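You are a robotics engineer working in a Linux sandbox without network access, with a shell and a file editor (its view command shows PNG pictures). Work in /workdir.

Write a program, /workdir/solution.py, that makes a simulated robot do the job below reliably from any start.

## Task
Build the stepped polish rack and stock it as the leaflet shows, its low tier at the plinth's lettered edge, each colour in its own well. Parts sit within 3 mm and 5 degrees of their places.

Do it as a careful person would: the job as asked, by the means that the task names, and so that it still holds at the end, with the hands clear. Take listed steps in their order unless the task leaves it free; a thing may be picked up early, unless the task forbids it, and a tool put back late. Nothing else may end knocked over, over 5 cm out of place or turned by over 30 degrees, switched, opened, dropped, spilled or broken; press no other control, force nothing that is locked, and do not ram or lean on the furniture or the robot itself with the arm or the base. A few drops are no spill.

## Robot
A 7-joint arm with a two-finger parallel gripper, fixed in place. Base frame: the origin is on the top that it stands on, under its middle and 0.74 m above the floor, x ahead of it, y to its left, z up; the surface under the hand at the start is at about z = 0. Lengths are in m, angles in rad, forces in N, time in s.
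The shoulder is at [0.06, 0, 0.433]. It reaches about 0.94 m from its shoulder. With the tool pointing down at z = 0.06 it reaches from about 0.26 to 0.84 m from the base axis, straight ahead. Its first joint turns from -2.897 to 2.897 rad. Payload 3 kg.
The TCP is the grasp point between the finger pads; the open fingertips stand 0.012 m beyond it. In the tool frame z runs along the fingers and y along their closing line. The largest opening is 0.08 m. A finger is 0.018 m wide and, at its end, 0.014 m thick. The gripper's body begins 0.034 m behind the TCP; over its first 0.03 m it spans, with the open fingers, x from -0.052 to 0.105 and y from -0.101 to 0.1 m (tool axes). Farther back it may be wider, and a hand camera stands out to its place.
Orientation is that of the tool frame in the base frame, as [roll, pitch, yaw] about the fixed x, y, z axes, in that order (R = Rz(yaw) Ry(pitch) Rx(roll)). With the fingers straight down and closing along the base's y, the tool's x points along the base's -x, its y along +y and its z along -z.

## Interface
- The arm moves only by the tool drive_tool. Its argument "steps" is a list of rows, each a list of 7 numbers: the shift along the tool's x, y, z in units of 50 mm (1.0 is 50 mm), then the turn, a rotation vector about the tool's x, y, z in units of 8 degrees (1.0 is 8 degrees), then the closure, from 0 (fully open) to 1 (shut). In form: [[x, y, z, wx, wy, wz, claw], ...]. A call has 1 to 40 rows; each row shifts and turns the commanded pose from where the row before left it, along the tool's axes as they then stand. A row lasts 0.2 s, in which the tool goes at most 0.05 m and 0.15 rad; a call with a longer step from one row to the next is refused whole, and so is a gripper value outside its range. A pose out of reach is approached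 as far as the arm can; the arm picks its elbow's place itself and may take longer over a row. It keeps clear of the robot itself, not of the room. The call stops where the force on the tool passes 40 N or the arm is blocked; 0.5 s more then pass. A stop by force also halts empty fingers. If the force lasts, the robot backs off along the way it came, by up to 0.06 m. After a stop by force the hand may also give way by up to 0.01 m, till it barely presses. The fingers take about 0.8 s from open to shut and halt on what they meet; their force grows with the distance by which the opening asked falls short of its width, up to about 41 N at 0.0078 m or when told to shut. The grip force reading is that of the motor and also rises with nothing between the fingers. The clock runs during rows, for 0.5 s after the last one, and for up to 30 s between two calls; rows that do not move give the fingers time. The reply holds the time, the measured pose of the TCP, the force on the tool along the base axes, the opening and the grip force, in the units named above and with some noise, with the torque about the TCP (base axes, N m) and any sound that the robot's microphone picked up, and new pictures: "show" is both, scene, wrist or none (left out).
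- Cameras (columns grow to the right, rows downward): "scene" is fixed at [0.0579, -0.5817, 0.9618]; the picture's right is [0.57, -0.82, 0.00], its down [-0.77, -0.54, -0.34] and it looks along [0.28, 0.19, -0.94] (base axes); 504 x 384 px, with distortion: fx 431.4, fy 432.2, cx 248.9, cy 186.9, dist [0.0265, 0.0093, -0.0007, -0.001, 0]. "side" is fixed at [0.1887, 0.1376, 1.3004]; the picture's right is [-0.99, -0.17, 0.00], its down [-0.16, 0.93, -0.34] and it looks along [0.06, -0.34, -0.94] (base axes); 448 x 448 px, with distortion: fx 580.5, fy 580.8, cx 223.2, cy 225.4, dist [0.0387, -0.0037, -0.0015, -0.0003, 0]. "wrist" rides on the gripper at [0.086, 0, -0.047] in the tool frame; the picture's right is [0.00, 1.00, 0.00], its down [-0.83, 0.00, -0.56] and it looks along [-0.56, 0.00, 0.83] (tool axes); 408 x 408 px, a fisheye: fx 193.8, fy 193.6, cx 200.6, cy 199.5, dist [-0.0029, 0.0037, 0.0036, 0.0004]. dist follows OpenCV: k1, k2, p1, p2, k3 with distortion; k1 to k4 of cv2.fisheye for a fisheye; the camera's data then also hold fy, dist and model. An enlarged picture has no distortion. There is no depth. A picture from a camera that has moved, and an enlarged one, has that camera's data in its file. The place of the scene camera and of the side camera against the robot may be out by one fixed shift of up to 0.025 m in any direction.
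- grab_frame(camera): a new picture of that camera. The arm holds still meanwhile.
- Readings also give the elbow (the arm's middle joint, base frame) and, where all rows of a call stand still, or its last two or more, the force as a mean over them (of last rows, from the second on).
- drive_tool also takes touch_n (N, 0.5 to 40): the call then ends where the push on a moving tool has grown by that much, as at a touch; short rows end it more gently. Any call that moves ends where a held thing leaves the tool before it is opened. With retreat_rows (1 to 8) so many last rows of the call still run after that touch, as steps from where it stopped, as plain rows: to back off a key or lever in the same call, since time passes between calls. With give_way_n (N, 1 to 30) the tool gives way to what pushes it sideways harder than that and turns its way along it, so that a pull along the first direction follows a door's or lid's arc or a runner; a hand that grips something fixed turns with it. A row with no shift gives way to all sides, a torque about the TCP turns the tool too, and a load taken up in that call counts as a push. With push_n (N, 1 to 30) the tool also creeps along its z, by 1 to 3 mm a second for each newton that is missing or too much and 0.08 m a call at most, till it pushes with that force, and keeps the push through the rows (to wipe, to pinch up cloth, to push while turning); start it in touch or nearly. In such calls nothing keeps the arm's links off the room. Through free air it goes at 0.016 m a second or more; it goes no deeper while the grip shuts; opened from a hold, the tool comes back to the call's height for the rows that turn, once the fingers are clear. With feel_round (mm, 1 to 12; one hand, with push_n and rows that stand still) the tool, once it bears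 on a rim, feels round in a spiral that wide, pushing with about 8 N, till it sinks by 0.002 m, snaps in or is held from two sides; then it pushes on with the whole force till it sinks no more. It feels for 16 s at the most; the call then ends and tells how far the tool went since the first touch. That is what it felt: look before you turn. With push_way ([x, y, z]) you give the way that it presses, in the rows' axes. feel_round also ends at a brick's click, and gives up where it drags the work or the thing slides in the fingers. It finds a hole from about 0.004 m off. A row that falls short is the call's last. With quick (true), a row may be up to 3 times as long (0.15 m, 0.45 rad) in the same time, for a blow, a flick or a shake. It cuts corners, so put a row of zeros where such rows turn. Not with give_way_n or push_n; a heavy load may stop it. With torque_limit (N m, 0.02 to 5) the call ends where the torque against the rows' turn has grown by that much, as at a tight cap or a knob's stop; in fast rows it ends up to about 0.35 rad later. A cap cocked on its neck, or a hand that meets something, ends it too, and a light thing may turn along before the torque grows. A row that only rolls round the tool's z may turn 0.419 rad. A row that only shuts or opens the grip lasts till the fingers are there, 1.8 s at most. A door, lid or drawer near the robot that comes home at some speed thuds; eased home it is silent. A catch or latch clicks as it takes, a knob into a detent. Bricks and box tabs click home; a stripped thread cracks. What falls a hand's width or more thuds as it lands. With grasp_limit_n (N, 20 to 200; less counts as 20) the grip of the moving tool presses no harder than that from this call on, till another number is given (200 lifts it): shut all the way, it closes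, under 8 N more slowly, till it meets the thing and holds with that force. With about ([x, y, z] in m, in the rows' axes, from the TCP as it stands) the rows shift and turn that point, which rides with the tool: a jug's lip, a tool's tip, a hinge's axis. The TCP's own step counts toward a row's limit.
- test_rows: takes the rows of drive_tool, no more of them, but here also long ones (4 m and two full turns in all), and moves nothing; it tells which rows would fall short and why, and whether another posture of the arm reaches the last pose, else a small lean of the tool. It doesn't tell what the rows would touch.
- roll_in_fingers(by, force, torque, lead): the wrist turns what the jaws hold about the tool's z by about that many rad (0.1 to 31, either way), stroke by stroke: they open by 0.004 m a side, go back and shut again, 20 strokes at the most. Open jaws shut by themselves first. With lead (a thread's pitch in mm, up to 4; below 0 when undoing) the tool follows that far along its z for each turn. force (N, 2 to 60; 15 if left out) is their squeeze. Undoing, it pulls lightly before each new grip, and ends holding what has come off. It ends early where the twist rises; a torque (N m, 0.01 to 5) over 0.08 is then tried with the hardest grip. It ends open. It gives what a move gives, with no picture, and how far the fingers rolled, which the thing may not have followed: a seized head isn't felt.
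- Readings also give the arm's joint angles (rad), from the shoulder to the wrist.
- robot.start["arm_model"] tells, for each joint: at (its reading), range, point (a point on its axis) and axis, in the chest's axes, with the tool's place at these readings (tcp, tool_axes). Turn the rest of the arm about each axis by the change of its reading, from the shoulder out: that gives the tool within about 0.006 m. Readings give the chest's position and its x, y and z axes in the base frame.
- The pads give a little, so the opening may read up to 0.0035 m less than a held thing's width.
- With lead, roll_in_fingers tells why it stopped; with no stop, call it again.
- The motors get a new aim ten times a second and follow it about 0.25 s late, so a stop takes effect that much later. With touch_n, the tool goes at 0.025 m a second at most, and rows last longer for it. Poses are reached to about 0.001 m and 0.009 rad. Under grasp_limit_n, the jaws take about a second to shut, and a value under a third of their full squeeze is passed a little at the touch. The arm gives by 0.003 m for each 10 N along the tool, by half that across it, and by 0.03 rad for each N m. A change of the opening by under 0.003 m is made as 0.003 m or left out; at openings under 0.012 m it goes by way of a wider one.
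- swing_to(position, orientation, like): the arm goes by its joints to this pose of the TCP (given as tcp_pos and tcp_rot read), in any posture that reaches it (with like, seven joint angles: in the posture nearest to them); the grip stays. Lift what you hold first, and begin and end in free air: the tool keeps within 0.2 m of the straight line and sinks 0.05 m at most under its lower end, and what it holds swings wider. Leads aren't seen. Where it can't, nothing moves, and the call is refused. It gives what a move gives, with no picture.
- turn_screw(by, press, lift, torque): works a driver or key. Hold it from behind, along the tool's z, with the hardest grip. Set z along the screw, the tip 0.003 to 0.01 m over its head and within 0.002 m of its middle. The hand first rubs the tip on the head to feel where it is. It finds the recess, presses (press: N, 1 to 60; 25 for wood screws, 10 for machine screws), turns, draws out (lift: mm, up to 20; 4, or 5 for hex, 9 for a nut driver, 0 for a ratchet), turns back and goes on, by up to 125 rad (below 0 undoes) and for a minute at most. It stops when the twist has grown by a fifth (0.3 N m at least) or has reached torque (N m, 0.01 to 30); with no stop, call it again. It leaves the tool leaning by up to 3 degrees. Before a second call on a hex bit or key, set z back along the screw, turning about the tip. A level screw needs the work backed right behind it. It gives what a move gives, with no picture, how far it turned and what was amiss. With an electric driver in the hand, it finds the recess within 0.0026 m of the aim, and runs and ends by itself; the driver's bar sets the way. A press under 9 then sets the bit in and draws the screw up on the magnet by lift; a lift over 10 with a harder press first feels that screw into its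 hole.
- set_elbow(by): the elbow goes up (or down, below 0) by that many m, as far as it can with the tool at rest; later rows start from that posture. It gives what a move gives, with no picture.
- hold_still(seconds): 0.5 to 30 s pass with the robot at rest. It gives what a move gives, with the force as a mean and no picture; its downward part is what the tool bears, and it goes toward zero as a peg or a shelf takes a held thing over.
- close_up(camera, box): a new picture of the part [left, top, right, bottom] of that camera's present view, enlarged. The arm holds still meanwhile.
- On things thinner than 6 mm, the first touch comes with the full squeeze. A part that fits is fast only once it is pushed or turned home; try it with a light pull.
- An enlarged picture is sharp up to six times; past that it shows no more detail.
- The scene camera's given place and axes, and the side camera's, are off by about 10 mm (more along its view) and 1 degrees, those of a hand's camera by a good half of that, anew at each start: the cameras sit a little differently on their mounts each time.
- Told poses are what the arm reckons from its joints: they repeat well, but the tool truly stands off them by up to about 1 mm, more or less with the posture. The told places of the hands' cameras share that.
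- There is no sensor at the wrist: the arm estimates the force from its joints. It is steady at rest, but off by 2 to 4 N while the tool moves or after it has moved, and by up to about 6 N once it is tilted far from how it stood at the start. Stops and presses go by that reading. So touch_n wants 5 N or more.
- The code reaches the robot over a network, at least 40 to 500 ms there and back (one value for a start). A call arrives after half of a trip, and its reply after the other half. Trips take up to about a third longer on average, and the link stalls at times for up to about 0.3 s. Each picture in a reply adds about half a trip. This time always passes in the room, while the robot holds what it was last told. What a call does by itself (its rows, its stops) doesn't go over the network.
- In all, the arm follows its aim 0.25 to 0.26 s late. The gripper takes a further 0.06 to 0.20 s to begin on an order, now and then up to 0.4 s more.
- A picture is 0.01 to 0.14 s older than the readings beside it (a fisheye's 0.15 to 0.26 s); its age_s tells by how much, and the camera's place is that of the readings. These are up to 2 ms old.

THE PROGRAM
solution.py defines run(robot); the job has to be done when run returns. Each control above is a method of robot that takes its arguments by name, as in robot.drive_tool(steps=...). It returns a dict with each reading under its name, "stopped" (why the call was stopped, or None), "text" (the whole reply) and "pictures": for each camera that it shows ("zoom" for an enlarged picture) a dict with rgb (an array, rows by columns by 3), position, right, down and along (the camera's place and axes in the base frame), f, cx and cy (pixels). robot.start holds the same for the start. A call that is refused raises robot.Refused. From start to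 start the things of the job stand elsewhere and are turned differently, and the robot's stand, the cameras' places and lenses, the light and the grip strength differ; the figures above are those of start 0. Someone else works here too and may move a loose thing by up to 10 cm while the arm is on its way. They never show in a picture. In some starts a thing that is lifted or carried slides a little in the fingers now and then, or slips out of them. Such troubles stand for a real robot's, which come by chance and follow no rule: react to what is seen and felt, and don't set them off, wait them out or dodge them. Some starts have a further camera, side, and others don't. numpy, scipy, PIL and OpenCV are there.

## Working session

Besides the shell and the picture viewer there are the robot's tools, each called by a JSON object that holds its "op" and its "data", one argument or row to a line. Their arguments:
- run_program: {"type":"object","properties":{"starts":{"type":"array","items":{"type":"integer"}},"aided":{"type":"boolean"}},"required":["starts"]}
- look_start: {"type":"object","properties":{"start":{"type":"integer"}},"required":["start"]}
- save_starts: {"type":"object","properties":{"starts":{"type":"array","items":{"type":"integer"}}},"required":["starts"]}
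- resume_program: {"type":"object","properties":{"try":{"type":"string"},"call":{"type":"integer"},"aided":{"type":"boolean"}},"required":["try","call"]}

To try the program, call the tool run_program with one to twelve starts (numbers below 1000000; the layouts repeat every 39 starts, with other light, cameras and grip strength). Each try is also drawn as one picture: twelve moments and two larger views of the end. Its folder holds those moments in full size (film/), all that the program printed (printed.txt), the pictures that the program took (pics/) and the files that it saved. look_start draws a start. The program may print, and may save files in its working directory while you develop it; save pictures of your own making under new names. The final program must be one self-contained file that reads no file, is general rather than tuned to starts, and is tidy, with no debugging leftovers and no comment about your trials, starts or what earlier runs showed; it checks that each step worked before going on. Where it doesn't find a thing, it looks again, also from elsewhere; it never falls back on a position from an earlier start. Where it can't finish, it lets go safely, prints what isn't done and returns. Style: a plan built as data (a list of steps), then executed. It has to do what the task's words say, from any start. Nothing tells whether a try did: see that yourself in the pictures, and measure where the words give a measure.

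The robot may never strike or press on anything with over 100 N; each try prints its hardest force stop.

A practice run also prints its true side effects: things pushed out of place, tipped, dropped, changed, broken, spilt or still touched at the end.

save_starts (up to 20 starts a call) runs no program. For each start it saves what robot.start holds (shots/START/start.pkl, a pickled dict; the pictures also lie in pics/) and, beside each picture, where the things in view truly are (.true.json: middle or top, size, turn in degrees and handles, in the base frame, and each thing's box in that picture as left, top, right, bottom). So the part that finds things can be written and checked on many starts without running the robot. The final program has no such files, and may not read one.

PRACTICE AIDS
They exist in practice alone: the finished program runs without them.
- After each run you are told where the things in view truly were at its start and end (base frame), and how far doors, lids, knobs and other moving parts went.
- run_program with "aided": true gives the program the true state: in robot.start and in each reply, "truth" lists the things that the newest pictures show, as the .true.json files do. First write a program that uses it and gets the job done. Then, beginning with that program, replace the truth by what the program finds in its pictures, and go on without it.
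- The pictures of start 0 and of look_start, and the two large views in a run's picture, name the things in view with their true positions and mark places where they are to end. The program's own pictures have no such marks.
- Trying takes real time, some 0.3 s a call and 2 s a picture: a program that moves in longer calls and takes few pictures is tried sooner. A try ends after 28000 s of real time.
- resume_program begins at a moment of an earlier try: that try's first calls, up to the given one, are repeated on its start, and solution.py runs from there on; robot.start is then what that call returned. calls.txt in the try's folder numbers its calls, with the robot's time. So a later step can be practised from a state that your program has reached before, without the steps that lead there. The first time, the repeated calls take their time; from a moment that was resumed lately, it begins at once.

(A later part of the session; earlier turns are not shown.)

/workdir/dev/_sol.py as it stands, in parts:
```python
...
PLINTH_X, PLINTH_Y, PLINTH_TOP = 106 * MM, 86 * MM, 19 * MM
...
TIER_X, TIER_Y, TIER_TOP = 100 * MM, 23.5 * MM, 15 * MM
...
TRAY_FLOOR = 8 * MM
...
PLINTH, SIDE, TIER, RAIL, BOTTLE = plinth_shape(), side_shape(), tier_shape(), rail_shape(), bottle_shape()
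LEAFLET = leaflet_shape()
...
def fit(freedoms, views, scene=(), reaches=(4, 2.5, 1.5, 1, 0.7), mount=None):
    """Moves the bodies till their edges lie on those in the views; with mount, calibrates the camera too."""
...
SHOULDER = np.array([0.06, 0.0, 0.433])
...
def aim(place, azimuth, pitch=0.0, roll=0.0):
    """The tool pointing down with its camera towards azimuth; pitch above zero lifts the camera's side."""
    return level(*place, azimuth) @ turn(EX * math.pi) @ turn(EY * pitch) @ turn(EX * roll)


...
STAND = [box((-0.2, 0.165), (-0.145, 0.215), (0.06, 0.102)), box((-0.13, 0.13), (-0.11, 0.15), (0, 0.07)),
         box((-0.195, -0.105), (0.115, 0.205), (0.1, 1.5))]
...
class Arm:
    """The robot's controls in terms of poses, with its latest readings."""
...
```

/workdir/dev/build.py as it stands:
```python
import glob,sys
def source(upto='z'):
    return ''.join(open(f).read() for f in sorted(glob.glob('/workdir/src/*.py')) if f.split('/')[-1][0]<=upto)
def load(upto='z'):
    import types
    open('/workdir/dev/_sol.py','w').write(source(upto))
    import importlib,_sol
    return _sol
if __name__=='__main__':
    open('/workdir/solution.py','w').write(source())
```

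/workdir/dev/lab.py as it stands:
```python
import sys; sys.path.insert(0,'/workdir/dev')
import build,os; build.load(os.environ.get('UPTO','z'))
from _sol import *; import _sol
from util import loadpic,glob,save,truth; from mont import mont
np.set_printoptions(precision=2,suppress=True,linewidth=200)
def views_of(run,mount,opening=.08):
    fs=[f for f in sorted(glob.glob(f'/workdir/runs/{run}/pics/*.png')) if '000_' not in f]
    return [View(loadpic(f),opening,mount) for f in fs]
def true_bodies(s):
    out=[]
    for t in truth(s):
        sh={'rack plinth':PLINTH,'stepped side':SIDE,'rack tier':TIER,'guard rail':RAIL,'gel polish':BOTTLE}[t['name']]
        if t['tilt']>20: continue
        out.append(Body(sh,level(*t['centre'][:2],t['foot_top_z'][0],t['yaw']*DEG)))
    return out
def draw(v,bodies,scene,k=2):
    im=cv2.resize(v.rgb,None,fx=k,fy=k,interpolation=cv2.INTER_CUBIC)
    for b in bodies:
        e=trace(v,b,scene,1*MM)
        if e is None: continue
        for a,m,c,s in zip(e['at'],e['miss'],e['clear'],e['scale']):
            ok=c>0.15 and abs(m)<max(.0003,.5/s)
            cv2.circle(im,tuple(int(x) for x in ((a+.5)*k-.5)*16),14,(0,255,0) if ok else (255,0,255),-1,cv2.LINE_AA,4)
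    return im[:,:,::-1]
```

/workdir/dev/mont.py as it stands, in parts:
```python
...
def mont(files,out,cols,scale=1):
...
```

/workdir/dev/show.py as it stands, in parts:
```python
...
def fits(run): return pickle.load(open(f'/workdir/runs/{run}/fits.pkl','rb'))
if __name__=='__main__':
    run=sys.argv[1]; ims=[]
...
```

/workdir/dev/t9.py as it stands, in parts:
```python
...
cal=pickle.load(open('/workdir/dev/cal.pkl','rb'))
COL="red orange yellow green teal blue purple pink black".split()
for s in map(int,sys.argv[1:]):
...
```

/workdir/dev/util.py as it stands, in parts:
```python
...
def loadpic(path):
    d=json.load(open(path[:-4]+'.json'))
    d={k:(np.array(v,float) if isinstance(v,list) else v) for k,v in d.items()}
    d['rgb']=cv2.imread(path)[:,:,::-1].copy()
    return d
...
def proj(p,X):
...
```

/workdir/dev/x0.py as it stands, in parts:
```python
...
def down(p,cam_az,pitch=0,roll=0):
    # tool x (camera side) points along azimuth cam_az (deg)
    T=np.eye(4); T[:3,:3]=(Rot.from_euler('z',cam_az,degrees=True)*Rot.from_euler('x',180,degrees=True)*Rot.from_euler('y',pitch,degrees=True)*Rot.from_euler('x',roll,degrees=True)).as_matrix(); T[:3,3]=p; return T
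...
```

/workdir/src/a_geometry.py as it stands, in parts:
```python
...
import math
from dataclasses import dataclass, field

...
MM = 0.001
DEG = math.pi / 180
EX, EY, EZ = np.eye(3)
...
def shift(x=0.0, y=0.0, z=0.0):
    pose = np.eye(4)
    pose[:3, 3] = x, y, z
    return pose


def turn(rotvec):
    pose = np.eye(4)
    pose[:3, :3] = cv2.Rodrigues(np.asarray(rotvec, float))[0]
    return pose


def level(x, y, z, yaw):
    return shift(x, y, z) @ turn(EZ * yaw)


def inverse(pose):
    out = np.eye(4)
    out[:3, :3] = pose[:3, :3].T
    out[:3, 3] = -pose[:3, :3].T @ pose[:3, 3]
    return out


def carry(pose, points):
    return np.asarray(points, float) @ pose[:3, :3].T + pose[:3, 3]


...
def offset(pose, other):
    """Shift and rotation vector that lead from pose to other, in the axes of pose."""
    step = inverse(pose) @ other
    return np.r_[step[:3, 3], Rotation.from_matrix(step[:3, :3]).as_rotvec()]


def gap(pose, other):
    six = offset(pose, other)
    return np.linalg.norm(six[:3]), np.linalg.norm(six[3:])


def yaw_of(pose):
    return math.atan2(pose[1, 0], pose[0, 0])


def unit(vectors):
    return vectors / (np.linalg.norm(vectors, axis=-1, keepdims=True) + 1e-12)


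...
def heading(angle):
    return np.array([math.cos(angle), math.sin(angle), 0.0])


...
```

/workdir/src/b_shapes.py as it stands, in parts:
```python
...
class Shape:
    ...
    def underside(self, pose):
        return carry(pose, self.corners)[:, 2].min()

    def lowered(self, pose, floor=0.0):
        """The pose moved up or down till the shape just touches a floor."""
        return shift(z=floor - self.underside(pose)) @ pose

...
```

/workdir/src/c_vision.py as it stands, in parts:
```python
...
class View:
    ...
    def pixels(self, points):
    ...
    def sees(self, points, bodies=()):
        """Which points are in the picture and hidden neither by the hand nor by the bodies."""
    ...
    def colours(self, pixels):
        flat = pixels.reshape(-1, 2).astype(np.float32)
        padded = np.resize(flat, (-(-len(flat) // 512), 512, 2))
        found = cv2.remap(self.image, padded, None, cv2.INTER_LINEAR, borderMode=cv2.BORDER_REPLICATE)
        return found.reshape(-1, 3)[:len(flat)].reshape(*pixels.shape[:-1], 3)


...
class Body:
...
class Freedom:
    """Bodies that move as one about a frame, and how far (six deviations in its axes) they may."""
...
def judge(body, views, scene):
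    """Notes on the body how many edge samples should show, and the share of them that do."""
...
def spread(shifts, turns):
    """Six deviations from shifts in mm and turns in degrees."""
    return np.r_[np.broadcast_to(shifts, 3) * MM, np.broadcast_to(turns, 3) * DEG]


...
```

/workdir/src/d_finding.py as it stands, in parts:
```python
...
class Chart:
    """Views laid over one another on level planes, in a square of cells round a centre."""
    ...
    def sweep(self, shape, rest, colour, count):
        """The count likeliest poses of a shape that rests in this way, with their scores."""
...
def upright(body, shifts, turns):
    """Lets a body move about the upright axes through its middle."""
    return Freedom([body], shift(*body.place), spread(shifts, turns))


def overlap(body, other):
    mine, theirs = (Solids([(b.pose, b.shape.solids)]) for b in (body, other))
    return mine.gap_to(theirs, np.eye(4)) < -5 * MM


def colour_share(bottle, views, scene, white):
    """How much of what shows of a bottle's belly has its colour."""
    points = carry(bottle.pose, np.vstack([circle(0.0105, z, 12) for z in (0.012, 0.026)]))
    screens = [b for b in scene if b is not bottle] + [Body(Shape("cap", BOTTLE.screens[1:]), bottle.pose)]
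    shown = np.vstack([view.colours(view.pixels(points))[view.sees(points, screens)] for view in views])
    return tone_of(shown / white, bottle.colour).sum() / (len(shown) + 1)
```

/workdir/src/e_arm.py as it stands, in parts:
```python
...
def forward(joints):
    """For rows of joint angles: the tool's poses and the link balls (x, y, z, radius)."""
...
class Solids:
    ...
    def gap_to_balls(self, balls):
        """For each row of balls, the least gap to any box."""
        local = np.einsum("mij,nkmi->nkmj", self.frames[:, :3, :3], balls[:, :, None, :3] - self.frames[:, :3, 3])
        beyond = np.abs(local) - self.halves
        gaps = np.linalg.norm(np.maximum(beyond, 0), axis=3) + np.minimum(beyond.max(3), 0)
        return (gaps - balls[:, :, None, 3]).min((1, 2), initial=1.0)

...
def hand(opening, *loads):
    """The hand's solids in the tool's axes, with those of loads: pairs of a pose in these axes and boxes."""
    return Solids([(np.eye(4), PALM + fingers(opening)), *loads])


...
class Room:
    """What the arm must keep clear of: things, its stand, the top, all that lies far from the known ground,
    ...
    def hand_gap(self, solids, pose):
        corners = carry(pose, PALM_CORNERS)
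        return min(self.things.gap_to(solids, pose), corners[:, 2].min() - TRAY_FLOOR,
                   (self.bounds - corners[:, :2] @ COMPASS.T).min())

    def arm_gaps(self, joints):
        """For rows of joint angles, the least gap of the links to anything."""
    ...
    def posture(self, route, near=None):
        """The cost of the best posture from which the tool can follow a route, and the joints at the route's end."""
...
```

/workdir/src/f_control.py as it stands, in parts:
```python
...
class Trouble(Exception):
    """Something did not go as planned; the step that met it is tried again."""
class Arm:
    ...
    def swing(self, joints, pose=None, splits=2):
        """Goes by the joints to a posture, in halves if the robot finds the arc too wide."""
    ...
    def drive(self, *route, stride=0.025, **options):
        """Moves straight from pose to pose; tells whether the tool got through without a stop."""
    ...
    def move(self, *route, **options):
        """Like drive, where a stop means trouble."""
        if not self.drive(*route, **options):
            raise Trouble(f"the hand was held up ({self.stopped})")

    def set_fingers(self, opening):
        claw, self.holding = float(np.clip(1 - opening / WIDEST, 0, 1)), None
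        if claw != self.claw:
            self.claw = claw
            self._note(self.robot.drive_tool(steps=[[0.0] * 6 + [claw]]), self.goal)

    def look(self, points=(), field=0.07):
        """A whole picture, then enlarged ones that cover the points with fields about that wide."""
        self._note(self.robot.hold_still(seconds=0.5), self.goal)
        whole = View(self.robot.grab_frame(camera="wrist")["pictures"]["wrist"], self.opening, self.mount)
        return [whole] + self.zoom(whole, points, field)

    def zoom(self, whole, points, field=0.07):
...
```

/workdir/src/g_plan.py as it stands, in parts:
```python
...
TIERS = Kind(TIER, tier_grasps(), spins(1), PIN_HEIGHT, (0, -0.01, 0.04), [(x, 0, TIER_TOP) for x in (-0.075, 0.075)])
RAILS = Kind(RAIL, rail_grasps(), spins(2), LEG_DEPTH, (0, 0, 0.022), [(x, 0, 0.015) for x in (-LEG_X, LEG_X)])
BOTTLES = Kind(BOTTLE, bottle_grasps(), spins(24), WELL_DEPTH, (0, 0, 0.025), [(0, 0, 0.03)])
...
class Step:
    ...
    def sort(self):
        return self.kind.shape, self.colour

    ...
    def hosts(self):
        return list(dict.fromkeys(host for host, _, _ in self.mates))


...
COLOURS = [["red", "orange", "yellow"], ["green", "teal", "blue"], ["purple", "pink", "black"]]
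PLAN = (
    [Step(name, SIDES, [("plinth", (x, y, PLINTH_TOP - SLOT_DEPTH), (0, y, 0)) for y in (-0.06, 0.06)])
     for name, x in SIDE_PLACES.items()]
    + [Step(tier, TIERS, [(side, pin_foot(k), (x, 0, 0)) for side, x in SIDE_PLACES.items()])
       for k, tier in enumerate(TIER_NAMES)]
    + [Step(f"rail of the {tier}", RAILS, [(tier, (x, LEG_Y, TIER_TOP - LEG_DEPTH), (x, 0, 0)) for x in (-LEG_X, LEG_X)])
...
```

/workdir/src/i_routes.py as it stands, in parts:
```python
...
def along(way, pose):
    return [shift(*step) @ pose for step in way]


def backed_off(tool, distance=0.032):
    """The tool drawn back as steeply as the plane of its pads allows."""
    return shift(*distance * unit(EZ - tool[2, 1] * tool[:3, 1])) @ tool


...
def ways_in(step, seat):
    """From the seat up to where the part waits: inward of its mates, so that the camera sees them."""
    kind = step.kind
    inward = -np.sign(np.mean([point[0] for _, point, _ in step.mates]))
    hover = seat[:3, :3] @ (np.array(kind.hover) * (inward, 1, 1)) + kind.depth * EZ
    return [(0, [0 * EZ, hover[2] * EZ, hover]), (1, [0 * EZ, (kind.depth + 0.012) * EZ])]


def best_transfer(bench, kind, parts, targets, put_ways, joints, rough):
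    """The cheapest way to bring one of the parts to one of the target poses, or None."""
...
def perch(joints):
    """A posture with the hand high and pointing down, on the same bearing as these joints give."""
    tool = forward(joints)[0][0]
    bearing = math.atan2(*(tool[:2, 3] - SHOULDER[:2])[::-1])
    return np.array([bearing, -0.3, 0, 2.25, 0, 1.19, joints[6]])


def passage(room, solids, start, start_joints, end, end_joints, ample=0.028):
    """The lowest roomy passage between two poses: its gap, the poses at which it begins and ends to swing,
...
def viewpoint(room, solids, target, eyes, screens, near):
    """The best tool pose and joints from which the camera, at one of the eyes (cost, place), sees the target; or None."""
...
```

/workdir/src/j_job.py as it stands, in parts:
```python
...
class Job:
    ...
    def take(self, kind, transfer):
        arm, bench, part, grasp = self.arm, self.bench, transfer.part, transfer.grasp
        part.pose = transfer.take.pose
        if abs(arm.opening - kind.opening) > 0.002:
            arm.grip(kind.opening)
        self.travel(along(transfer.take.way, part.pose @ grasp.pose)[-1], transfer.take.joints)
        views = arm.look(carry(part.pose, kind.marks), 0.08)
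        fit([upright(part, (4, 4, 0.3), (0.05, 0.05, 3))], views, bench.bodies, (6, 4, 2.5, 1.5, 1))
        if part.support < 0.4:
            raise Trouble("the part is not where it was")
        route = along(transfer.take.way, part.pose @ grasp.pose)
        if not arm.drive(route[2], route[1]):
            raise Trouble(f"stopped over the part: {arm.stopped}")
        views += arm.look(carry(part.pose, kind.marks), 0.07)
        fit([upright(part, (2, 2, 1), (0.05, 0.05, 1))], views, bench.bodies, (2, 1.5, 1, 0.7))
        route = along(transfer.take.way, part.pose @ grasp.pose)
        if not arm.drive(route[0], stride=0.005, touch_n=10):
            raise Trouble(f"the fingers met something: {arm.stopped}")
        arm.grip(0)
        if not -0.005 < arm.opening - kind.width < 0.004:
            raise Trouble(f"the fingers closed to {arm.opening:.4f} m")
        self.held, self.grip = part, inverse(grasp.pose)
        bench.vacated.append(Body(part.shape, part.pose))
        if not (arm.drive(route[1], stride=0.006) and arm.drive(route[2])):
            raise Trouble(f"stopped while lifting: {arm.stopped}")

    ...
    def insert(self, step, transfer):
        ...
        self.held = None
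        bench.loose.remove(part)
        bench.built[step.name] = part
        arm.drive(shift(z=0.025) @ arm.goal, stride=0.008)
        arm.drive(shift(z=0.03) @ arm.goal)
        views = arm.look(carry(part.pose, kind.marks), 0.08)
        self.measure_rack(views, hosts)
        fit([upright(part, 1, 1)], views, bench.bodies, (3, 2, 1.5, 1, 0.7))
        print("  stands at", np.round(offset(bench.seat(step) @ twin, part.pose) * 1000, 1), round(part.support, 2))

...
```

```bash
cd /workdir; cat >> src/g_plan.py <<'E'

HOMES = {"plinth": np.zeros(3)}
for planned in PLAN:
    HOMES[planned.name] = np.mean([HOMES[host] + point - np.array(own) for host, point, own in planned.mates], 0)
E
cat > src/h_bench.py <<'E'


# ---------------------------------------------------------------- what is known of the work place

# For each shape: how many there are, the least score in a sweep and the least support of a fit.
STOCK = {PLINTH: (1, 0.4, 0.7), LEAFLET: (1, 0.3, 0.7), TIER: (3, 0.55, 0.62), SIDE: (2, 0.65, 0.5), RAIL: (3, 0.85, 0.33),
         BOTTLE: (1, 0.5, 0.45)}
SORTS = [(shape, "") for shape in STOCK if shape is not BOTTLE] + [(BOTTLE, colour) for row in COLOURS for colour in row]


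class Bench:
    """The things that have been seen: loose ones, the one in hand, and by name those that make up the rack."""

    def __init__(self):
        self.loose, self.held, self.built = [], None, {}
        self.fixtures, self.vacated, self.balks = [], [], []
        self.last_seen = {}
        self.white = np.full(3, 170.0)
        self.ground = [np.array([0.39, 0.0, 0.0])]

    @property
    def bodies(self):
        return self.loose + list(self.built.values())

    def all_of(self, shape, colour=""):
        return [b for b in self.bodies + [self.held] if b and b.shape is shape and b.colour == colour]

    def missing(self):
        return [sort for sort in SORTS if len(self.all_of(*sort)) < STOCK[sort[0]][0]]

    def room(self, *without):
        return Room([b for b in self.bodies + self.fixtures if b not in without], self.ground, self.balks)

    def lose(self, body):
        self.last_seen[body.shape, body.colour] = body.place
        self.loose = [b for b in self.loose if b is not body]

    def pick_up(self, part):
        self.loose.remove(part)
        self.held = part
        if part.pose[2, 2] > 0.99 and not part.astray:
            self.vacated.append(Body(part.shape, part.pose))
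            if part.shape is SIDE:
                self.fixtures.append(Body(HOLDER, part.pose))

    # ---- the rack

    def seat(self, step):
        """Where a step's part belongs, going by its hosts."""
        targets = np.array([carry(self.built[host].pose, point) for host, point, _ in step.mates])
        own = np.array([point for _, _, point in step.mates])
        yaw = yaw_of(self.built[step.hosts[0]].pose)
        if len(own) > 1:
            yaw = math.atan2(*(targets[1] - targets[0])[1::-1]) - math.atan2(*(own[1] - own[0])[1::-1])
        return level(*targets.mean(0), yaw) @ shift(*-own.mean(0))

    def place_rack(self, pose):
        for name, body in self.built.items():
            body.pose = level(*pose[:2, 3], 0, yaw_of(pose)) @ shift(*HOMES[name])

    def fit_rack(self, views, leeway, reaches, screens=()):
        """Fits the rack as one piece; tells what share of its edges then show."""
        plinth, rack = self.built["plinth"], list(self.built.values())
        self.place_rack(plinth.pose)
        freedom = Freedom(rack, plinth.pose, spread((leeway, leeway, 0.6), (0.03, 0.03, leeway / 2)))
        fit([freedom], views, self.bodies + list(screens), reaches)
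        return sum(b.support * b.evidence for b in rack) / (sum(b.evidence for b in rack) + 1e-9)

    def measure_rack(self, views, hosts, screens=()):
        """Finds the rack near its known place, and the hosts within their play; tells whether it is there."""
        before = self.built["plinth"].pose
        share = self.fit_rack(views, 1, (2.5, 1.5, 1), screens)
        if share < 0.6:
            near = self.built["plinth"].pose
            wider = self.fit_rack(views, 5, (8, 6, 4, 2.5, 1.5, 1), screens)
            if wider < share + 0.08:
                self.place_rack(near if share > 0.4 else before)
            share = max(share, wider)
        if share > 0.4:
            fit([upright(self.built[name], (0.5, 0.5, 0.2), (0.1, 0.1, 0.3)) for name in hosts], views, self.bodies + list(screens), (1.5, 1, 0.7, 0.7))
        return share > 0.4

    # ---- loose things

    def settle(self, shape, colour, pose, views):
        """The body that fits the views best near a pose, on the top or on a tray."""
        scene = [b for b in self.bodies if np.linalg.norm(b.place - pose[:3, 3]) < 0.3]
        ends = spins(2) if shape is TIER else spins(1)
        floors = [TRAY_FLOOR] if shape is RAIL and pose[2, 2] > 0.9 else [0, TRAY_FLOOR]
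        tried = [Body(shape, shape.lowered(pose, floor) @ end, colour, views=tuple(views)) for floor in floors for end in ends]
        for body in tried:
            fit([upright(body, (4, 4, 0.3), (0.05, 0.05, 3))], views, scene, (5, 4, 2.5, 1.5, 1))
        return max(tried, key=lambda body: body.support)

    def confirm(self, part, views):
        """Fits a part afresh to near views; tells whether it is there."""
        scene = [b for b in self.bodies if b is not part]
        floors = [0, TRAY_FLOOR] if part.shape is BOTTLE and not part.astray else [part.shape.underside(part.pose)]
        leeway = (4, 3) if part.astray else ((4, 4, 0.5), (0.1, 0.1, 3))
        tried = [Body(part.shape, part.shape.lowered(part.pose, floor), part.colour) for floor in floors]
        for body in tried:
            fit([upright(body, *leeway)], views + (list(part.views) if part.astray else []), scene, (6, 4, 2.5, 1.5, 1, 0.7))
            judge(body, views, scene + [body])
        best = max(tried, key=lambda body: body.support)
        if best.support < 0.4 or (part.colour and colour_share(best, views, scene, self.white) < 0.1):
            return False
        part.pose = best.pose
        return True

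    def discover(self, views, centre, reach, sorts=SORTS):
        """Adds the missing things that the views show within reach of a centre."""
        chart = Chart([v for v in views if v.bend is not None], centre, reach, self.white)
        for shape, colour in [sort for sort in self.missing() if sort in sorts]:
            count, least_score, least_support = STOCK[shape]
            found = [(score, self.settle(shape, colour, pose, views)) for rest in shape.rests
                     for pose, score in chart.sweep(shape, rest, colour, count + 1) if score > least_score]
            for _, body in sorted(found, key=lambda pair: -pair[0] - pair[1].support):
                if (body.support > least_support and (shape, colour) in self.missing()
                        and not any(overlap(body, other) for other in self.bodies)
                        and (not colour or colour_share(body, views, self.bodies, self.white) > 0.15)):
                    self.loose.append(body)

    def add_landmarks(self, view):
        """Adds the plinth and the tiers that one view shows, however far off the camera's told pose is."""
        chart = Chart([view], view.pose[:3, 3], 0.45, self.white)
        for shape, floor in ((PLINTH, 0), (TIER, TRAY_FLOOR)):
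            count, least_score, least_support = STOCK[shape]
            for pose, score in chart.sweep(shape, np.eye(4), "", count):
                body = Body(shape, shift(z=floor) @ pose)
                if score > least_score and (shape, "") in self.missing() and not any(overlap(body, b) for b in self.bodies):
                    trial = Body(shape, body.pose)
                    fit([upright(trial, (10, 10, 12), (1, 1, 3))], [view], (), (6, 4, 2.5, 1.5, 1))
                    if trial.support > least_support:
                        self.loose.append(body)

    def calibrate(self, views, mount, reaches):
        """Finds how the camera sits on the hand from the plinth and the tiers, and what white looks like."""
        marks = [b for b in self.bodies if b.shape in (PLINTH, TIER)]
        for body in marks:
            body.pose = level(*body.pose[:2, 3], 0 if body.shape is PLINTH else TRAY_FLOOR, yaw_of(body.pose))
        fit([upright(b, (20, 20, 0.3 if b.shape is PLINTH else 2), (0.05, 0.05, 5)) for b in marks], views, self.bodies, reaches, mount)
        spots = [carry(b.pose, (x, y, TIER_TOP)) for b in self.all_of(TIER) for x in (-0.07, -0.0235, 0.0235, 0.07) for y in (-0.006, 0.006)]
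        if spots:
            shown = [view.colours(view.pixels(np.array(spots)))[view.sees(np.array(spots), self.bodies)] for view in views]
            self.white = np.median(np.vstack(shown + [self.white]), 0)
E
cat > src/j_scout.py <<'E'


# ---------------------------------------------------------------- getting about and looking round

def lettering(plinth, sign, view):
    """How much more upright strokes show in the middle of one of the plinth's long faces than beside it."""
    xs, zs = np.arange(-0.04, 0.04, 0.2 * MM), np.arange(0.005, 0.0145, 0.5 * MM)
    points = carry(plinth.pose, np.stack(np.meshgrid(xs, [sign * PLINTH_Y], zs), -1)[0])
    face = np.log(view.colours(view.pixels(points)).mean(2) + 8)
    strokes = (ndimage.gaussian_filter(face, (1.5, 2)) - ndimage.gaussian_filter(face, (10, 2))) ** 2
    seen = view.sees(points.reshape(-1, 3)).reshape(face.shape).all(1)
    middle, beside = seen & (np.abs(xs) < 0.012), seen & (np.abs(xs) > 0.022)
    return math.sqrt(strokes[middle].mean() / strokes[beside].mean()) if min(middle.sum(), beside.sum()) > 40 else None


class Scout:
    """Takes the hand and its camera about the work place, and keeps the bench's picture of it true."""

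    def __init__(self, robot):
        self.arm, self.bench = Arm(robot), Bench()
        self.bench.ground.append(self.arm.pose[:3, 3])
        self.grasp = None

    def solids(self):
        loads = [(inverse(self.grasp.pose), self.bench.held.shape.solids)] if self.bench.held else []
        return hand(self.arm.opening, *loads)

    def travel(self, pose, joints):
        arm = self.arm
        clear, here, there, stops = passage(self.bench.room(), self.solids(), arm.goal, arm.joints, pose, joints)
        if clear < 0.002:
            raise Trouble("there is no clear way for the arm")
        arm.move(here)
        if not (all(arm.swing(stop) for stop in stops[:-1]) and arm.swing(stops[-1], there)):
            raise Trouble(f"the arm was held up ({arm.stopped})")
        arm.move(pose)

    def overlook(self, place, height=0.32):
        """Takes the camera high over a place and looks down."""
        azimuth, radius = math.atan2(*(place - SHOULDER)[1::-1]), np.linalg.norm((place - SHOULDER)[:2])
        spot = SHOULDER * (1, 1, 0) + np.clip(radius, 0.33, 0.6) * heading(azimuth) + height * EZ
        pose = aim(spot, azimuth + math.pi, 20 * DEG)
        joints = self.bench.room().posture([pose], self.arm.joints)[1]
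        if joints is None:
            raise Trouble("there is no posture for looking down there")
        self.travel(pose, joints)
        return self.arm.look()

    def survey(self):
        bench, views, visited = self.bench, [], []
        place = bench.ground[0]
        while place is not None:
            visited.append(place)
            views += self.overlook(place)
            bench.loose = [b for b in bench.loose if b.shape in (PLINTH, TIER)]
            bench.add_landmarks(views[-1])
            bench.calibrate(views, self.arm.mount, (12, 12, 8, 6, 4, 3, 2, 1.5, 1))
            bench.discover(views, np.mean(visited, 0), 0.7)
            bench.ground += [b.place for b in bench.bodies if b.shape in (PLINTH, TIER)]
            place = self.next_outlook(visited)
        return views

    def next_outlook(self, visited):
        def remoteness(place):
            return min(np.linalg.norm((place - other)[:2]) for other in visited)

        places = [b.place for b in self.bench.bodies if b.shape is not LEAFLET]
        for group in ([PLINTH], [TIER, SIDE], [RAIL, BOTTLE]):
            known = [b.place for b in self.bench.bodies if b.shape in group]
            if known and remoteness(np.median(known, 0)) > 0.12 and len(visited) < 6:
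                self.bench.ground.append(np.median(known, 0))
                return np.median(known, 0)
        if self.bench.missing():
            fan = [SHOULDER * (1, 1, 0) + radius * heading(azimuth * DEG) for radius in (0.33, 0.5) for azimuth in range(-105, 106, 15)]
            fan = [p for p in fan if remoteness(p) > 0.15 and min(np.linalg.norm((p - q)[:2]) for q in places + visited[:1]) < 0.2]
            return min(fan, key=remoteness, default=None) if len(visited) < 9 else None
        return None

    def find_front(self, views):
        """Turns the plinth's axes so that its lettered face is the front."""
        bench = self.bench
        plinth = bench.all_of(PLINTH)[0]
        marks = {}
        for sign in (-1, 1):
            face = carry(plinth.pose, (0, sign * PLINTH_Y, PLINTH_TOP / 2))
            eyes = [(cost + abs(x) * 5, carry(plinth.pose, (x, sign * (PLINTH_Y + out), up))) for x in (0, -0.06, 0.06)
                    for cost, out, up in ((0, 0.09, 0.17), (0.3, 0.11, 0.22), (0.6, 0.06, 0.16), (1.2, 0.06, 0.21), (2, 0.04, 0.16))]
            spot = viewpoint(bench.room(), self.solids(), face, eyes, [b for b in bench.bodies if b is not plinth], self.arm.joints)
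            if spot:
                self.travel(*spot)
                views += self.arm.look([face], 0.09)
                bench.calibrate(views, self.arm.mount, (6, 4, 3, 2, 1.5, 1, 0.7))
                marks[sign] = lettering(plinth, sign, views[-1])
        print("lettering", marks)
        votes = sum(sign * math.log(mark / 1.8) for sign, mark in marks.items() if mark)
        if votes > 0:
            plinth.pose = plinth.pose @ turn(EZ * math.pi)
        bench.loose = [b for b in bench.loose if b.shape in (PLINTH, TIER)]
        bench.discover(views, plinth.place, 0.7)
        bench.loose.remove(plinth)
        bench.built["plinth"] = plinth
        bench.ground += [point for b in bench.bodies if b.shape is not LEAFLET for point in carry(b.pose, b.shape.corners)]

    def search(self, sort):
        bench, views = self.bench, []
        place = bench.last_seen.get(sort, bench.built["plinth"].place)
        across = unit(np.cross(EZ, place - SHOULDER))
        for step in (0, 0.12, -0.12):
            views += self.overlook(place + step * across)
        bench.discover(views, place, 0.3)
        if sort in bench.missing():
            raise SystemExit("lost")
E
rm src/j_job.py; cat > src/k_job.py <<'E'


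# ---------------------------------------------------------------- the job

TOUCH = 7
ATTEMPTS = 7
PECKS = [(0, 0), (0, 0), (0.7, 0), (-0.7, 0), (0, 0.7), (0, -0.7)]


class Job(Scout):
    """Carries out the steps of the plan."""

    def take(self, kind, transfer):
        arm, bench, part, grasp = self.arm, self.bench, transfer.part, transfer.grasp
        part.pose = transfer.take.pose
        arm.set_fingers(grasp.opening)
        self.travel(along(transfer.take.way, part.pose @ grasp.pose)[-1], transfer.take.joints)
        views = arm.look(carry(part.pose, kind.marks), 0.08)
        if not bench.confirm(part, views):
            bench.lose(part)
            raise Trouble("the part is not where it was")
        route = along(transfer.take.way, part.pose @ grasp.pose)
        arm.move(backed_off(route[0]))
        arm.drive(route[0], stride=0.005, touch_n=TOUCH)
        if gap(arm.pose, route[0])[0] > 0.003:
            bench.balks.append(route[0])
            raise Trouble("the fingers met something")
        arm.set_fingers(0)
        if not max(grasp.width - 0.006, 0.0007) < arm.opening < grasp.width + 0.003:
            bench.balks.append(route[0])
            arm.set_fingers(grasp.opening)
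            raise Trouble("the fingers did not close on the part")
        bench.pick_up(part)
        self.grasp, arm.holding = replace(grasp), arm.opening
        arm.move(route[1], stride=0.006)
        arm.move(route[2])

    def measure_grip(self, kind, points=()):
        """Finds how the part sits in the fingers, however it has slid; gives the views, which also cover the points."""
        bench, part = self.bench, self.bench.held
        views = self.arm.look()
        tool = views[0].tool

        def fitted(pose, reaches):
            body = Body(part.shape, pose)
            fit([Freedom([body], tool, spread((2.5, 0.5, 2.5), (1.5, 2.5, 0.7)))], views, bench.bodies, reaches)
            return body

        tried = [(-0.002 * slide - 0.005 * abs(twist),
                  fitted(backed_off(tool, -slide * MM) @ turn(EY * twist * DEG) @ inverse(self.grasp.pose), (4, 2.5, 1.5)))
                 for slide in range(0, 25, 6) for twist in (0, -4, 4, -8, 8)]
        pose = max(tried, key=lambda pair: pair[0] + pair[1].support)[1].pose
        views += self.arm.zoom(views[0], [*carry(pose, kind.marks), *points])
        body = fitted(pose, (2.5, 1.5, 1, 0.7))
        part.pose, part.support = body.pose, body.support
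        self.grasp.pose = inverse(part.pose) @ tool
        return views

    def lower(self, goal, clearance):
        """Brings the tool over a goal and down till it touches; tells how far short of the goal it stays."""
        arm = self.arm
        over = shift(z=clearance) @ goal
        arm.move(shift(z=max(0, arm.goal[2, 3] - over[2, 3])) @ over, over, stride=0.008)
        arm.drive(shift(z=-0.007) @ goal, stride=0.003, touch_n=TOUCH)
        return arm.pose[2, 3] - goal[2, 3]

    def let_go(self):
        arm, bench = self.arm, self.bench
        bench.held.pose = arm.pose @ inverse(self.grasp.pose)
        bench.loose.append(bench.held)
        bench.held = None
        arm.set_fingers(self.grasp.opening)
        arm.move(backed_off(arm.goal), stride=0.01)

    def set_down(self, kind, leg):
        part = self.bench.held
        self.travel(along(leg.way, leg.pose @ self.grasp.pose)[-1], leg.joints)
        self.measure_grip(kind)
        self.lower(leg.pose @ self.grasp.pose, 0.012)
        self.let_go()
        part.pose, part.astray, part.views = leg.pose, leg.pose[2, 2] < 0.9, ()

    def insert(self, step, leg):
        arm, bench, kind, part = self.arm, self.bench, step.kind, self.bench.held
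        twin = inverse(bench.seat(step)) @ leg.pose
        self.travel(along(leg.way, leg.pose @ self.grasp.pose)[-1], leg.joints)
        for peck in PECKS:
            mouths = [carry(bench.built[host].pose, point) + kind.depth * EZ for host, point, _ in step.mates]
            views = self.measure_grip(kind, mouths)
            if not bench.measure_rack(views, step.hosts, [part]):
                raise SystemExit("the rack is not where it was")
            goal = bench.seat(step) @ shift(*np.array(peck) * MM) @ twin @ self.grasp.pose
            short = self.lower(goal, kind.depth + 0.005)
            print(f"   short {short * 1000:.1f}")
            if short < kind.depth / 2:
                break
            arm.move(shift(z=0.006) @ arm.goal, stride=0.004)
        else:
            raise SystemExit("the part does not go in")
        self.let_go()
        arm.move(shift(z=0.02) @ arm.goal)
        views = arm.look(carry(part.pose, kind.marks)[:1], 0.08)
        bench.measure_rack(views, step.hosts)
        part.pose = bench.seat(step) @ twin
        fit([upright(part, 2, 2)], views, bench.bodies, (3, 2, 1.5, 1, 0.7))
        print("   stands at", np.round(offset(bench.seat(step) @ twin, part.pose) * 1000, 1), round(part.support, 2))
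        bench.loose.remove(part)
        bench.built[step.name] = part
        part.pose = bench.seat(step)

    def resting_places(self, kind, part):
        """Poses in which a part can be set down, the better group first."""
        spots = [b.pose for b in self.bench.vacated if b.shape is TIER or b.shape is kind.shape is BOTTLE]
        upright_ones = [spot @ end for spot in spots for end in (spins(2) if kind is TIERS else spins(1))]
        on_end = [TIER.lowered(spot @ spin @ turn(EY * angle * DEG), spot[2, 3])
                  for spot in spots for spin in spins(4) for angle in (90, -90) if kind is TIERS and abs(part.pose[2, 0]) < 0.9]
        return [upright_ones, on_end] if kind in (TIERS, BOTTLES) else []

    def attempt(self, step):
        """Brings the step's part a stage further: into the rack, or to where it can be taken better."""
        arm, bench, kind = self.arm, self.bench, step.kind
        if step.sort in bench.missing():
            self.search(step.sort)
        parts = [b for b in bench.loose if (b.shape, b.colour) == step.sort]
        parts = [b for b in parts if b.astray] or parts
        seat = bench.seat(step)
        direct = best_transfer(bench, kind, parts, [seat], ways_in(step, seat), arm.joints, rough=False)
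        if direct is None or (direct.grasp.cost + direct.take.cost > 5 and direct.part not in self.moved):
            for places in self.resting_places(kind, parts[0]):
                relay = best_transfer(bench, kind, parts, places, [(0, [0 * EZ, 0.02 * EZ, 0.04 * EZ])], arm.joints, rough=True)
                if relay:
                    self.take(kind, relay)
                    self.set_down(kind, relay.put)
                    self.moved.append(relay.part)
                    return
        if direct is None:
            raise Trouble("there is no way to take the part")
        self.take(kind, direct)
        self.insert(step, direct.put)

    def recover(self):
        arm, bench = self.arm, self.bench
        if bench.held and arm.holding is None:
            bench.held.pose = arm.pose @ inverse(self.grasp.pose)
            bench.lose(bench.held)
            bench.held = None
        arm.drive(backed_off(arm.goal, 0.04), stride=0.01)

    def perform(self, step):
        for _ in range(ATTEMPTS):
            try:
                self.attempt(step)
            except Trouble as trouble:
                print(f"{step.name}: {trouble}")
                self.recover()
            if step.name in self.bench.built:
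                return

    moved = []


def run(robot):
    job = Job(robot)
    job.find_front(job.survey())
    for step in PLAN:
        job.perform(step)
E
sed -i 's/^from dataclasses import dataclass, field$/from dataclasses import dataclass, field, replace/' src/a_geometry.py
cat > dev/t11.py <<'E'
from lab import *
import time
def bench_for(s):
    B=Bench(); T=true_bodies(s); pl=[b for b in T if b.shape is PLINTH][0]
    B.built['plinth']=pl; B.loose=[b for b in T if b is not pl]
    cols=iter("red orange yellow green teal blue purple pink black".split())
    for b in B.loose:
        if b.shape is BOTTLE: b.colour=next(cols)
    rot=s in (10,21,28,30)
    r=[b for b in T if b.shape is RAIL]; far=max(r,key=lambda b:b.place[0])
    B.loose.append(Body(LEAFLET,(level(.49,.21,.004,-45*DEG) if rot else level(.505,far.place[1]+.08,.004,-90*DEG))@LEAFLET.rests[0]))
    B.ground+=[p for b in T for p in carry(b.pose,b.shape.corners)]
    return B
class Fake(Job):
    def __init__(j,B,verbose):
        j.bench=B; j.out=[]; j.verbose=verbose; j.moved=[]; j.grasp=None
        class A: pass
        j.arm=A(); j.arm.joints=np.array([-.3,-.3,0,2.25,0,1.19,0]); j.arm.goal=forward(j.arm.joints)[0][0]; j.arm.opening=.08; j.arm.holding=None
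    def go(j,pose,joints):
        r=passage(j.bench.room(),j.solids(),j.arm.goal,j.arm.joints,pose,joints); j.arm.goal,j.arm.joints=pose,joints
        return '%d%s'%(r[0]*1000,'p'*(len(r[3])>1)),r[0]
    def take(j,kind,tr):
        j.arm.opening=tr.grasp.opening; j.c1=j.go(along(tr.take.way,tr.take.pose@tr.grasp.pose)[-1],tr.take.joints); j.tr=tr
        j.bench.pick_up(tr.part); j.grasp=tr.grasp; j.arm.opening=tr.grasp.width
    def put(j,leg,name):
        tr=j.tr; g=tr.grasp; c2=j.go(along(leg.way,leg.pose@g.pose)[-1],leg.joints)
        hg=[j.bench.room().hand_gap(hand(g.opening),l.pose@g.pose)*1000 for l in (tr.take,tr.put)]
        if j.verbose or tr.cost>5 or min(hg)<3.4 or min(j.c1[1],c2[1])<.012 or name[0]=='R':
            j.out.append('%s:%.1f+%.1f+%.1f/w%d,%d°/%d,%d/%s,%s'%(name,g.cost,tr.take.cost,tr.put.cost,g.width*1000,round(math.degrees(math.acos(min(1,-g.pose[2,2])))),*hg,j.c1[0],c2[0]))
        p=j.bench.held; j.bench.held=None; p.pose=leg.pose; return p
    def set_down(j,kind,leg): p=j.put(leg,'R'); j.bench.loose.append(p); p.astray=leg.pose[2,2]<.9
    def insert(j,step,leg): j.bench.built[step.name]=j.put(leg,step.name[:3] if step.kind is not RAILS else 'r'+step.name[12])
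def simulate(s,verbose=False,B=None,steps=PLAN):
    B=B or bench_for(s); t0=time.time(); j=Fake(B,verbose); j.search=lambda sort:None
    for step in steps:
        parts=[b for b in B.loose if (b.shape,b.colour)==step.sort]
        if not parts: continue
        try:
            for _ in range(4):
                j.attempt(step)
                if step.name in B.built: break
            else: raise Trouble
        except Trouble:
            j.out.append(step.name+':FAIL'); p=parts[0]; p.pose=B.seat(step); B.loose.remove(p); B.built[step.name]=p
    print(s,'%.0fs'%(time.time()-t0),' '.join(j.out),flush=True)
if __name__=='__main__':
    for s in map(int,sys.argv[1:]): simulate(s,verbose=len(sys.argv)<3)
E
cd dev; python3 t11.py 0; python3 t11.py 1 6 10
```

```text
0 13s lef:0.0+0.8+0.8/w10,0°/5,50/-83,28 rig:0.2+0.3+0.8/w10,10°/50,50/43,44 low:0.0+2.8+0.3/w47,0°/3,17/29,31 R:4.1+1.1+0.4/w67,8°/7,27/16,40 mid:0.0+2.6+0.3/w47,0°/3,17/29,27 R:4.7+2.3+0.9/w67,25°/4,5/34,37 top:4.0+1.4+0.3/w67,0°/43,23/31,27 rl:0.1+1.3+0.7/w4,10°/4,5/34,37 rm:0.0+0.9+0.2/w4,5°/5,11/34,29 rt:0.0+0.5+0.2/w4,5°/7,11/33,36 red:0.2+0.3+0.4/w15,15°/38,11/30,35 ora:0.0+0.2+1.1/w15,0°/38,6/29,29 yel:0.0+0.2+0.7/w15,0°/22,6/35,29 gre:0.0+0.2+0.4/w15,0°/28,9/29,32 tea:0.0+0.2+0.5/w15,0°/19,6/29,39 blu:0.0+0.3+0.6/w15,0°/25,6/29,40 pur:0.0+0.2+0.3/w15,0°/50,9/29,29
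1 23s lef:0.0+1.5+1.2/w10,0°/5,50/-83,31 low:4.0+0.4+1.3/w67,0°/28,14/28,-5 mid:1.1+2.3+1.1/w47,12°/2,10/22,14 top:3.2+1.8+0.8/w47,25°/6,20/31,27 red:0.0+0.2+1.3/w15,0°/27,9/28,2 ora:0.0+0.4+1.3/w15,0°/13,6/9,33
6 24s lef:0.2+2.2+0.3/w10,10°/3,12/-83,29 low:4.0+0.3+1.5/w67,0°/28,14/28,32 top:1.1+2.3+1.4/w47,12°/3,22/29,34 rail of the low tier:FAIL rm:0.0+1.1+1.2/w4,5°/5,11/34,-13 red:0.0+1.2+1.5/w15,0°/14,9/28,-7
10 18s lef:0.0+1.5+1.3/w10,0°/5,16/-19,39 low tier:FAIL rl:0.2+1.0+3.8/w4,5°/4,1/36,-13
```

```bash
cd /workdir/dev; cat > t16.py <<'E'
from t11 import *
def why(room,joints,solids=None):
    poses,balls=forward(joints); c,r=balls[...,:3],balls[...,3]
    overhead=np.maximum(HEADROOM-c[...,2],(room.eaves[1]-c[...,:2]@room.eaves[0].T).min(2))-r
    around=(room.bounds-c[...,:2]@COMPASS.T).min(2)-r
    th=np.array([room.things.gap_to_balls(balls[:,k:k+1])[0] for k in range(balls.shape[1])])
    print('q',joints,'tcp',poses[0][:3,3],'all %.0f'%(room.arm_gaps(joints)[0]*1e3),'over %.0f(%d) around %.0f(%d) things %.0f(%d)'%(overhead.min()*1e3,overhead.argmin(),around.min()*1e3,around.argmin(),th.min()*1e3,th.argmin()), 'hand %.0f'%(room.hand_gap(solids,poses[0])*1e3) if solids else '')
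if __name__=='__main__':
    B=bench_for(0); room=B.room()
    for q in ([-.3,-.3,0,2.25,0,1.19,0],[-.3,-.3,0,2.5,0,.94,0],[-.3,-.5,0,2.6,0,1.04,0],[-.3,-.2,0,2.55,0,.79,0],[-.3,-.35,0,2.65,0,.84,0]): why(room,np.array(q))
    for s in (1,6,10):
        B=bench_for(s); print(s,[ (b.shape.name,np.round(b.place[:2]*1000),round(yaw_of(b.pose)/DEG)) for b in B.bodies if b.shape in(PLINTH,LEAFLET,TIER)])
E
python3 t16.py
```

```text
q [-0.3  -0.3   0.    2.25  0.    1.19  0.  ] tcp [ 0.5  -0.14  0.49] all -99 over -99(13) around 98(16) things 84(3) 
q [-0.3  -0.3   0.    2.5   0.    0.94  0.  ] tcp [ 0.47 -0.13  0.39] all -5 over -5(13) around 125(16) things 84(3) 
q [-0.3  -0.5   0.    2.6   0.    1.04  0.  ] tcp [ 0.43 -0.11  0.42] all -32 over -32(13) around 88(4) things 40(4) 
q [-0.3  -0.2   0.    2.55  0.    0.79  0.  ] tcp [ 0.48 -0.13  0.34] all 24 over 24(10) around 121(16) things 101(3) 
q [-0.3  -0.35  0.    2.65  0.    0.84  0.  ] tcp [ 0.44 -0.12  0.36] all 31 over 31(13) around 120(3) things 75(3) 
1 [('tier', array([198., 206.]), -104), ('tier', array([270., 188.]), -104), ('tier', array([342., 169.]), -104), ('leaflet', array([ 587., -300.]), -90), ('plinth', array([ 312., -124.]), -86)]
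6 [('tier', array([189., 273.]), -95), ('tier', array([263., 266.]), -95), ('tier', array([337., 260.]), -95), ('leaflet', array([ 587., -189.]), -90), ('plinth', array([305.,  -4.]), -94)]
10 [('tier', array([-38., 321.]), -47), ('tier', array([ 16., 371.]), -47), ('tier', array([ 70., 421.]), -47), ('leaflet', array([548., 268.]), -45), ('plinth', array([248., 222.]), -48)]
```

```bash
cd /workdir/dev; rm -f ../view/a.png; sed -i 's/\[bearing, -0.3, 0, 2.25, 0, 1.19, joints\[6\]\]/[bearing, -0.3, 0, 2.68, 0, 0.76, joints[6]]/' ../src/i_routes.py; sed -i 's/-.3,-.3,0,2.25,0,1.19,0/-.3,-.3,0,2.68,0,.76,0/' t11.py; cat > t17.py <<'E'
from lab import *
from util import proj
ims=[]
for s,cam in [(10,'scene'),(21,'scene'),(28,'scene'),(30,'scene'),(0,'scene'),(9,'scene'),(35,'scene'),(12,'scene'),(8,'scene')]:
    p=loadpic(f'/workdir/shots/{s}/pics/000_{cam}.png'); im=p['rgb'][:,:,::-1].copy()
    def poly(P,c):
        P=np.array(P); Q=np.vstack([np.linspace(a,b,12) for a,b in zip(P,np.roll(P,-1,0))]); cv2.polylines(im,[(proj(p,Q)*16).astype(np.int32)],True,c,1,cv2.LINE_AA,4)
    b=STAND[0]; poly([(b[i,0],b[j,1],b[1,2]) for i,j in((0,0),(1,0),(1,1),(0,1))],(0,255,0))
    pl=[b for b in true_bodies(s) if b.shape is PLINTH][0]; poly(carry(pl.pose,[(x*PLINTH_X,y*PLINTH_Y,.019) for x,y in((-1,-1),(1,-1),(1,1),(-1,1))]),(255,0,255))
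    ims.append(cv2.convertScaleAbs(im,alpha=1.3))
mont(ims,'/workdir/view/a.png',3,1.15)
for s in range(39):
    pl=[b for b in true_bodies(s) if b.shape is PLINTH][0]; print(s,np.round(pl.place[:2]*1000).astype(int).tolist(),round(yaw_of(pl.pose)/DEG),end='; ')
E
python3 t17.py
```

```text
0 [336, -321] 80; 1 [312, -124] -86; 2 [326, -374] -9; 3 [335, -233] -81; 4 [326, -209] 75; 5 [327, -317] -144; 6 [305, -4] -94; 7 [354, -279] 80; 8 [326, -123] -89; 9 [339, -200] -164; 10 [248, 222] -48; 11 [323, -127] -170; 12 [333, -359] -90; 13 [306, -321] -85; 14 [361, -115] 172; 15 [334, -280] 160; 16 [316, -379] -86; 17 [343, -126] 36; 18 [343, -369] 3; 19 [317, -313] -102; 20 [346, -107] -24; 21 [264, 235] 166; 22 [354, -260] -10; 23 [320, -120] 157; 24 [315, -15] -90; 25 [335, -369] -83; 26 [345, -211] -159; 27 [322, -107] -88; 28 [279, 227] -52; 29 [355, -131] 20; 30 [270, 218] 139; 31 [327, -293] -89; 32 [340, -293] -90; 33 [318, -261] -95; 34 [322, -252] -91; 35 [333, -22] -92; 36 [364, -234] 92; 37 [329, -225] -84; 38 [310, -359] -94; 
```

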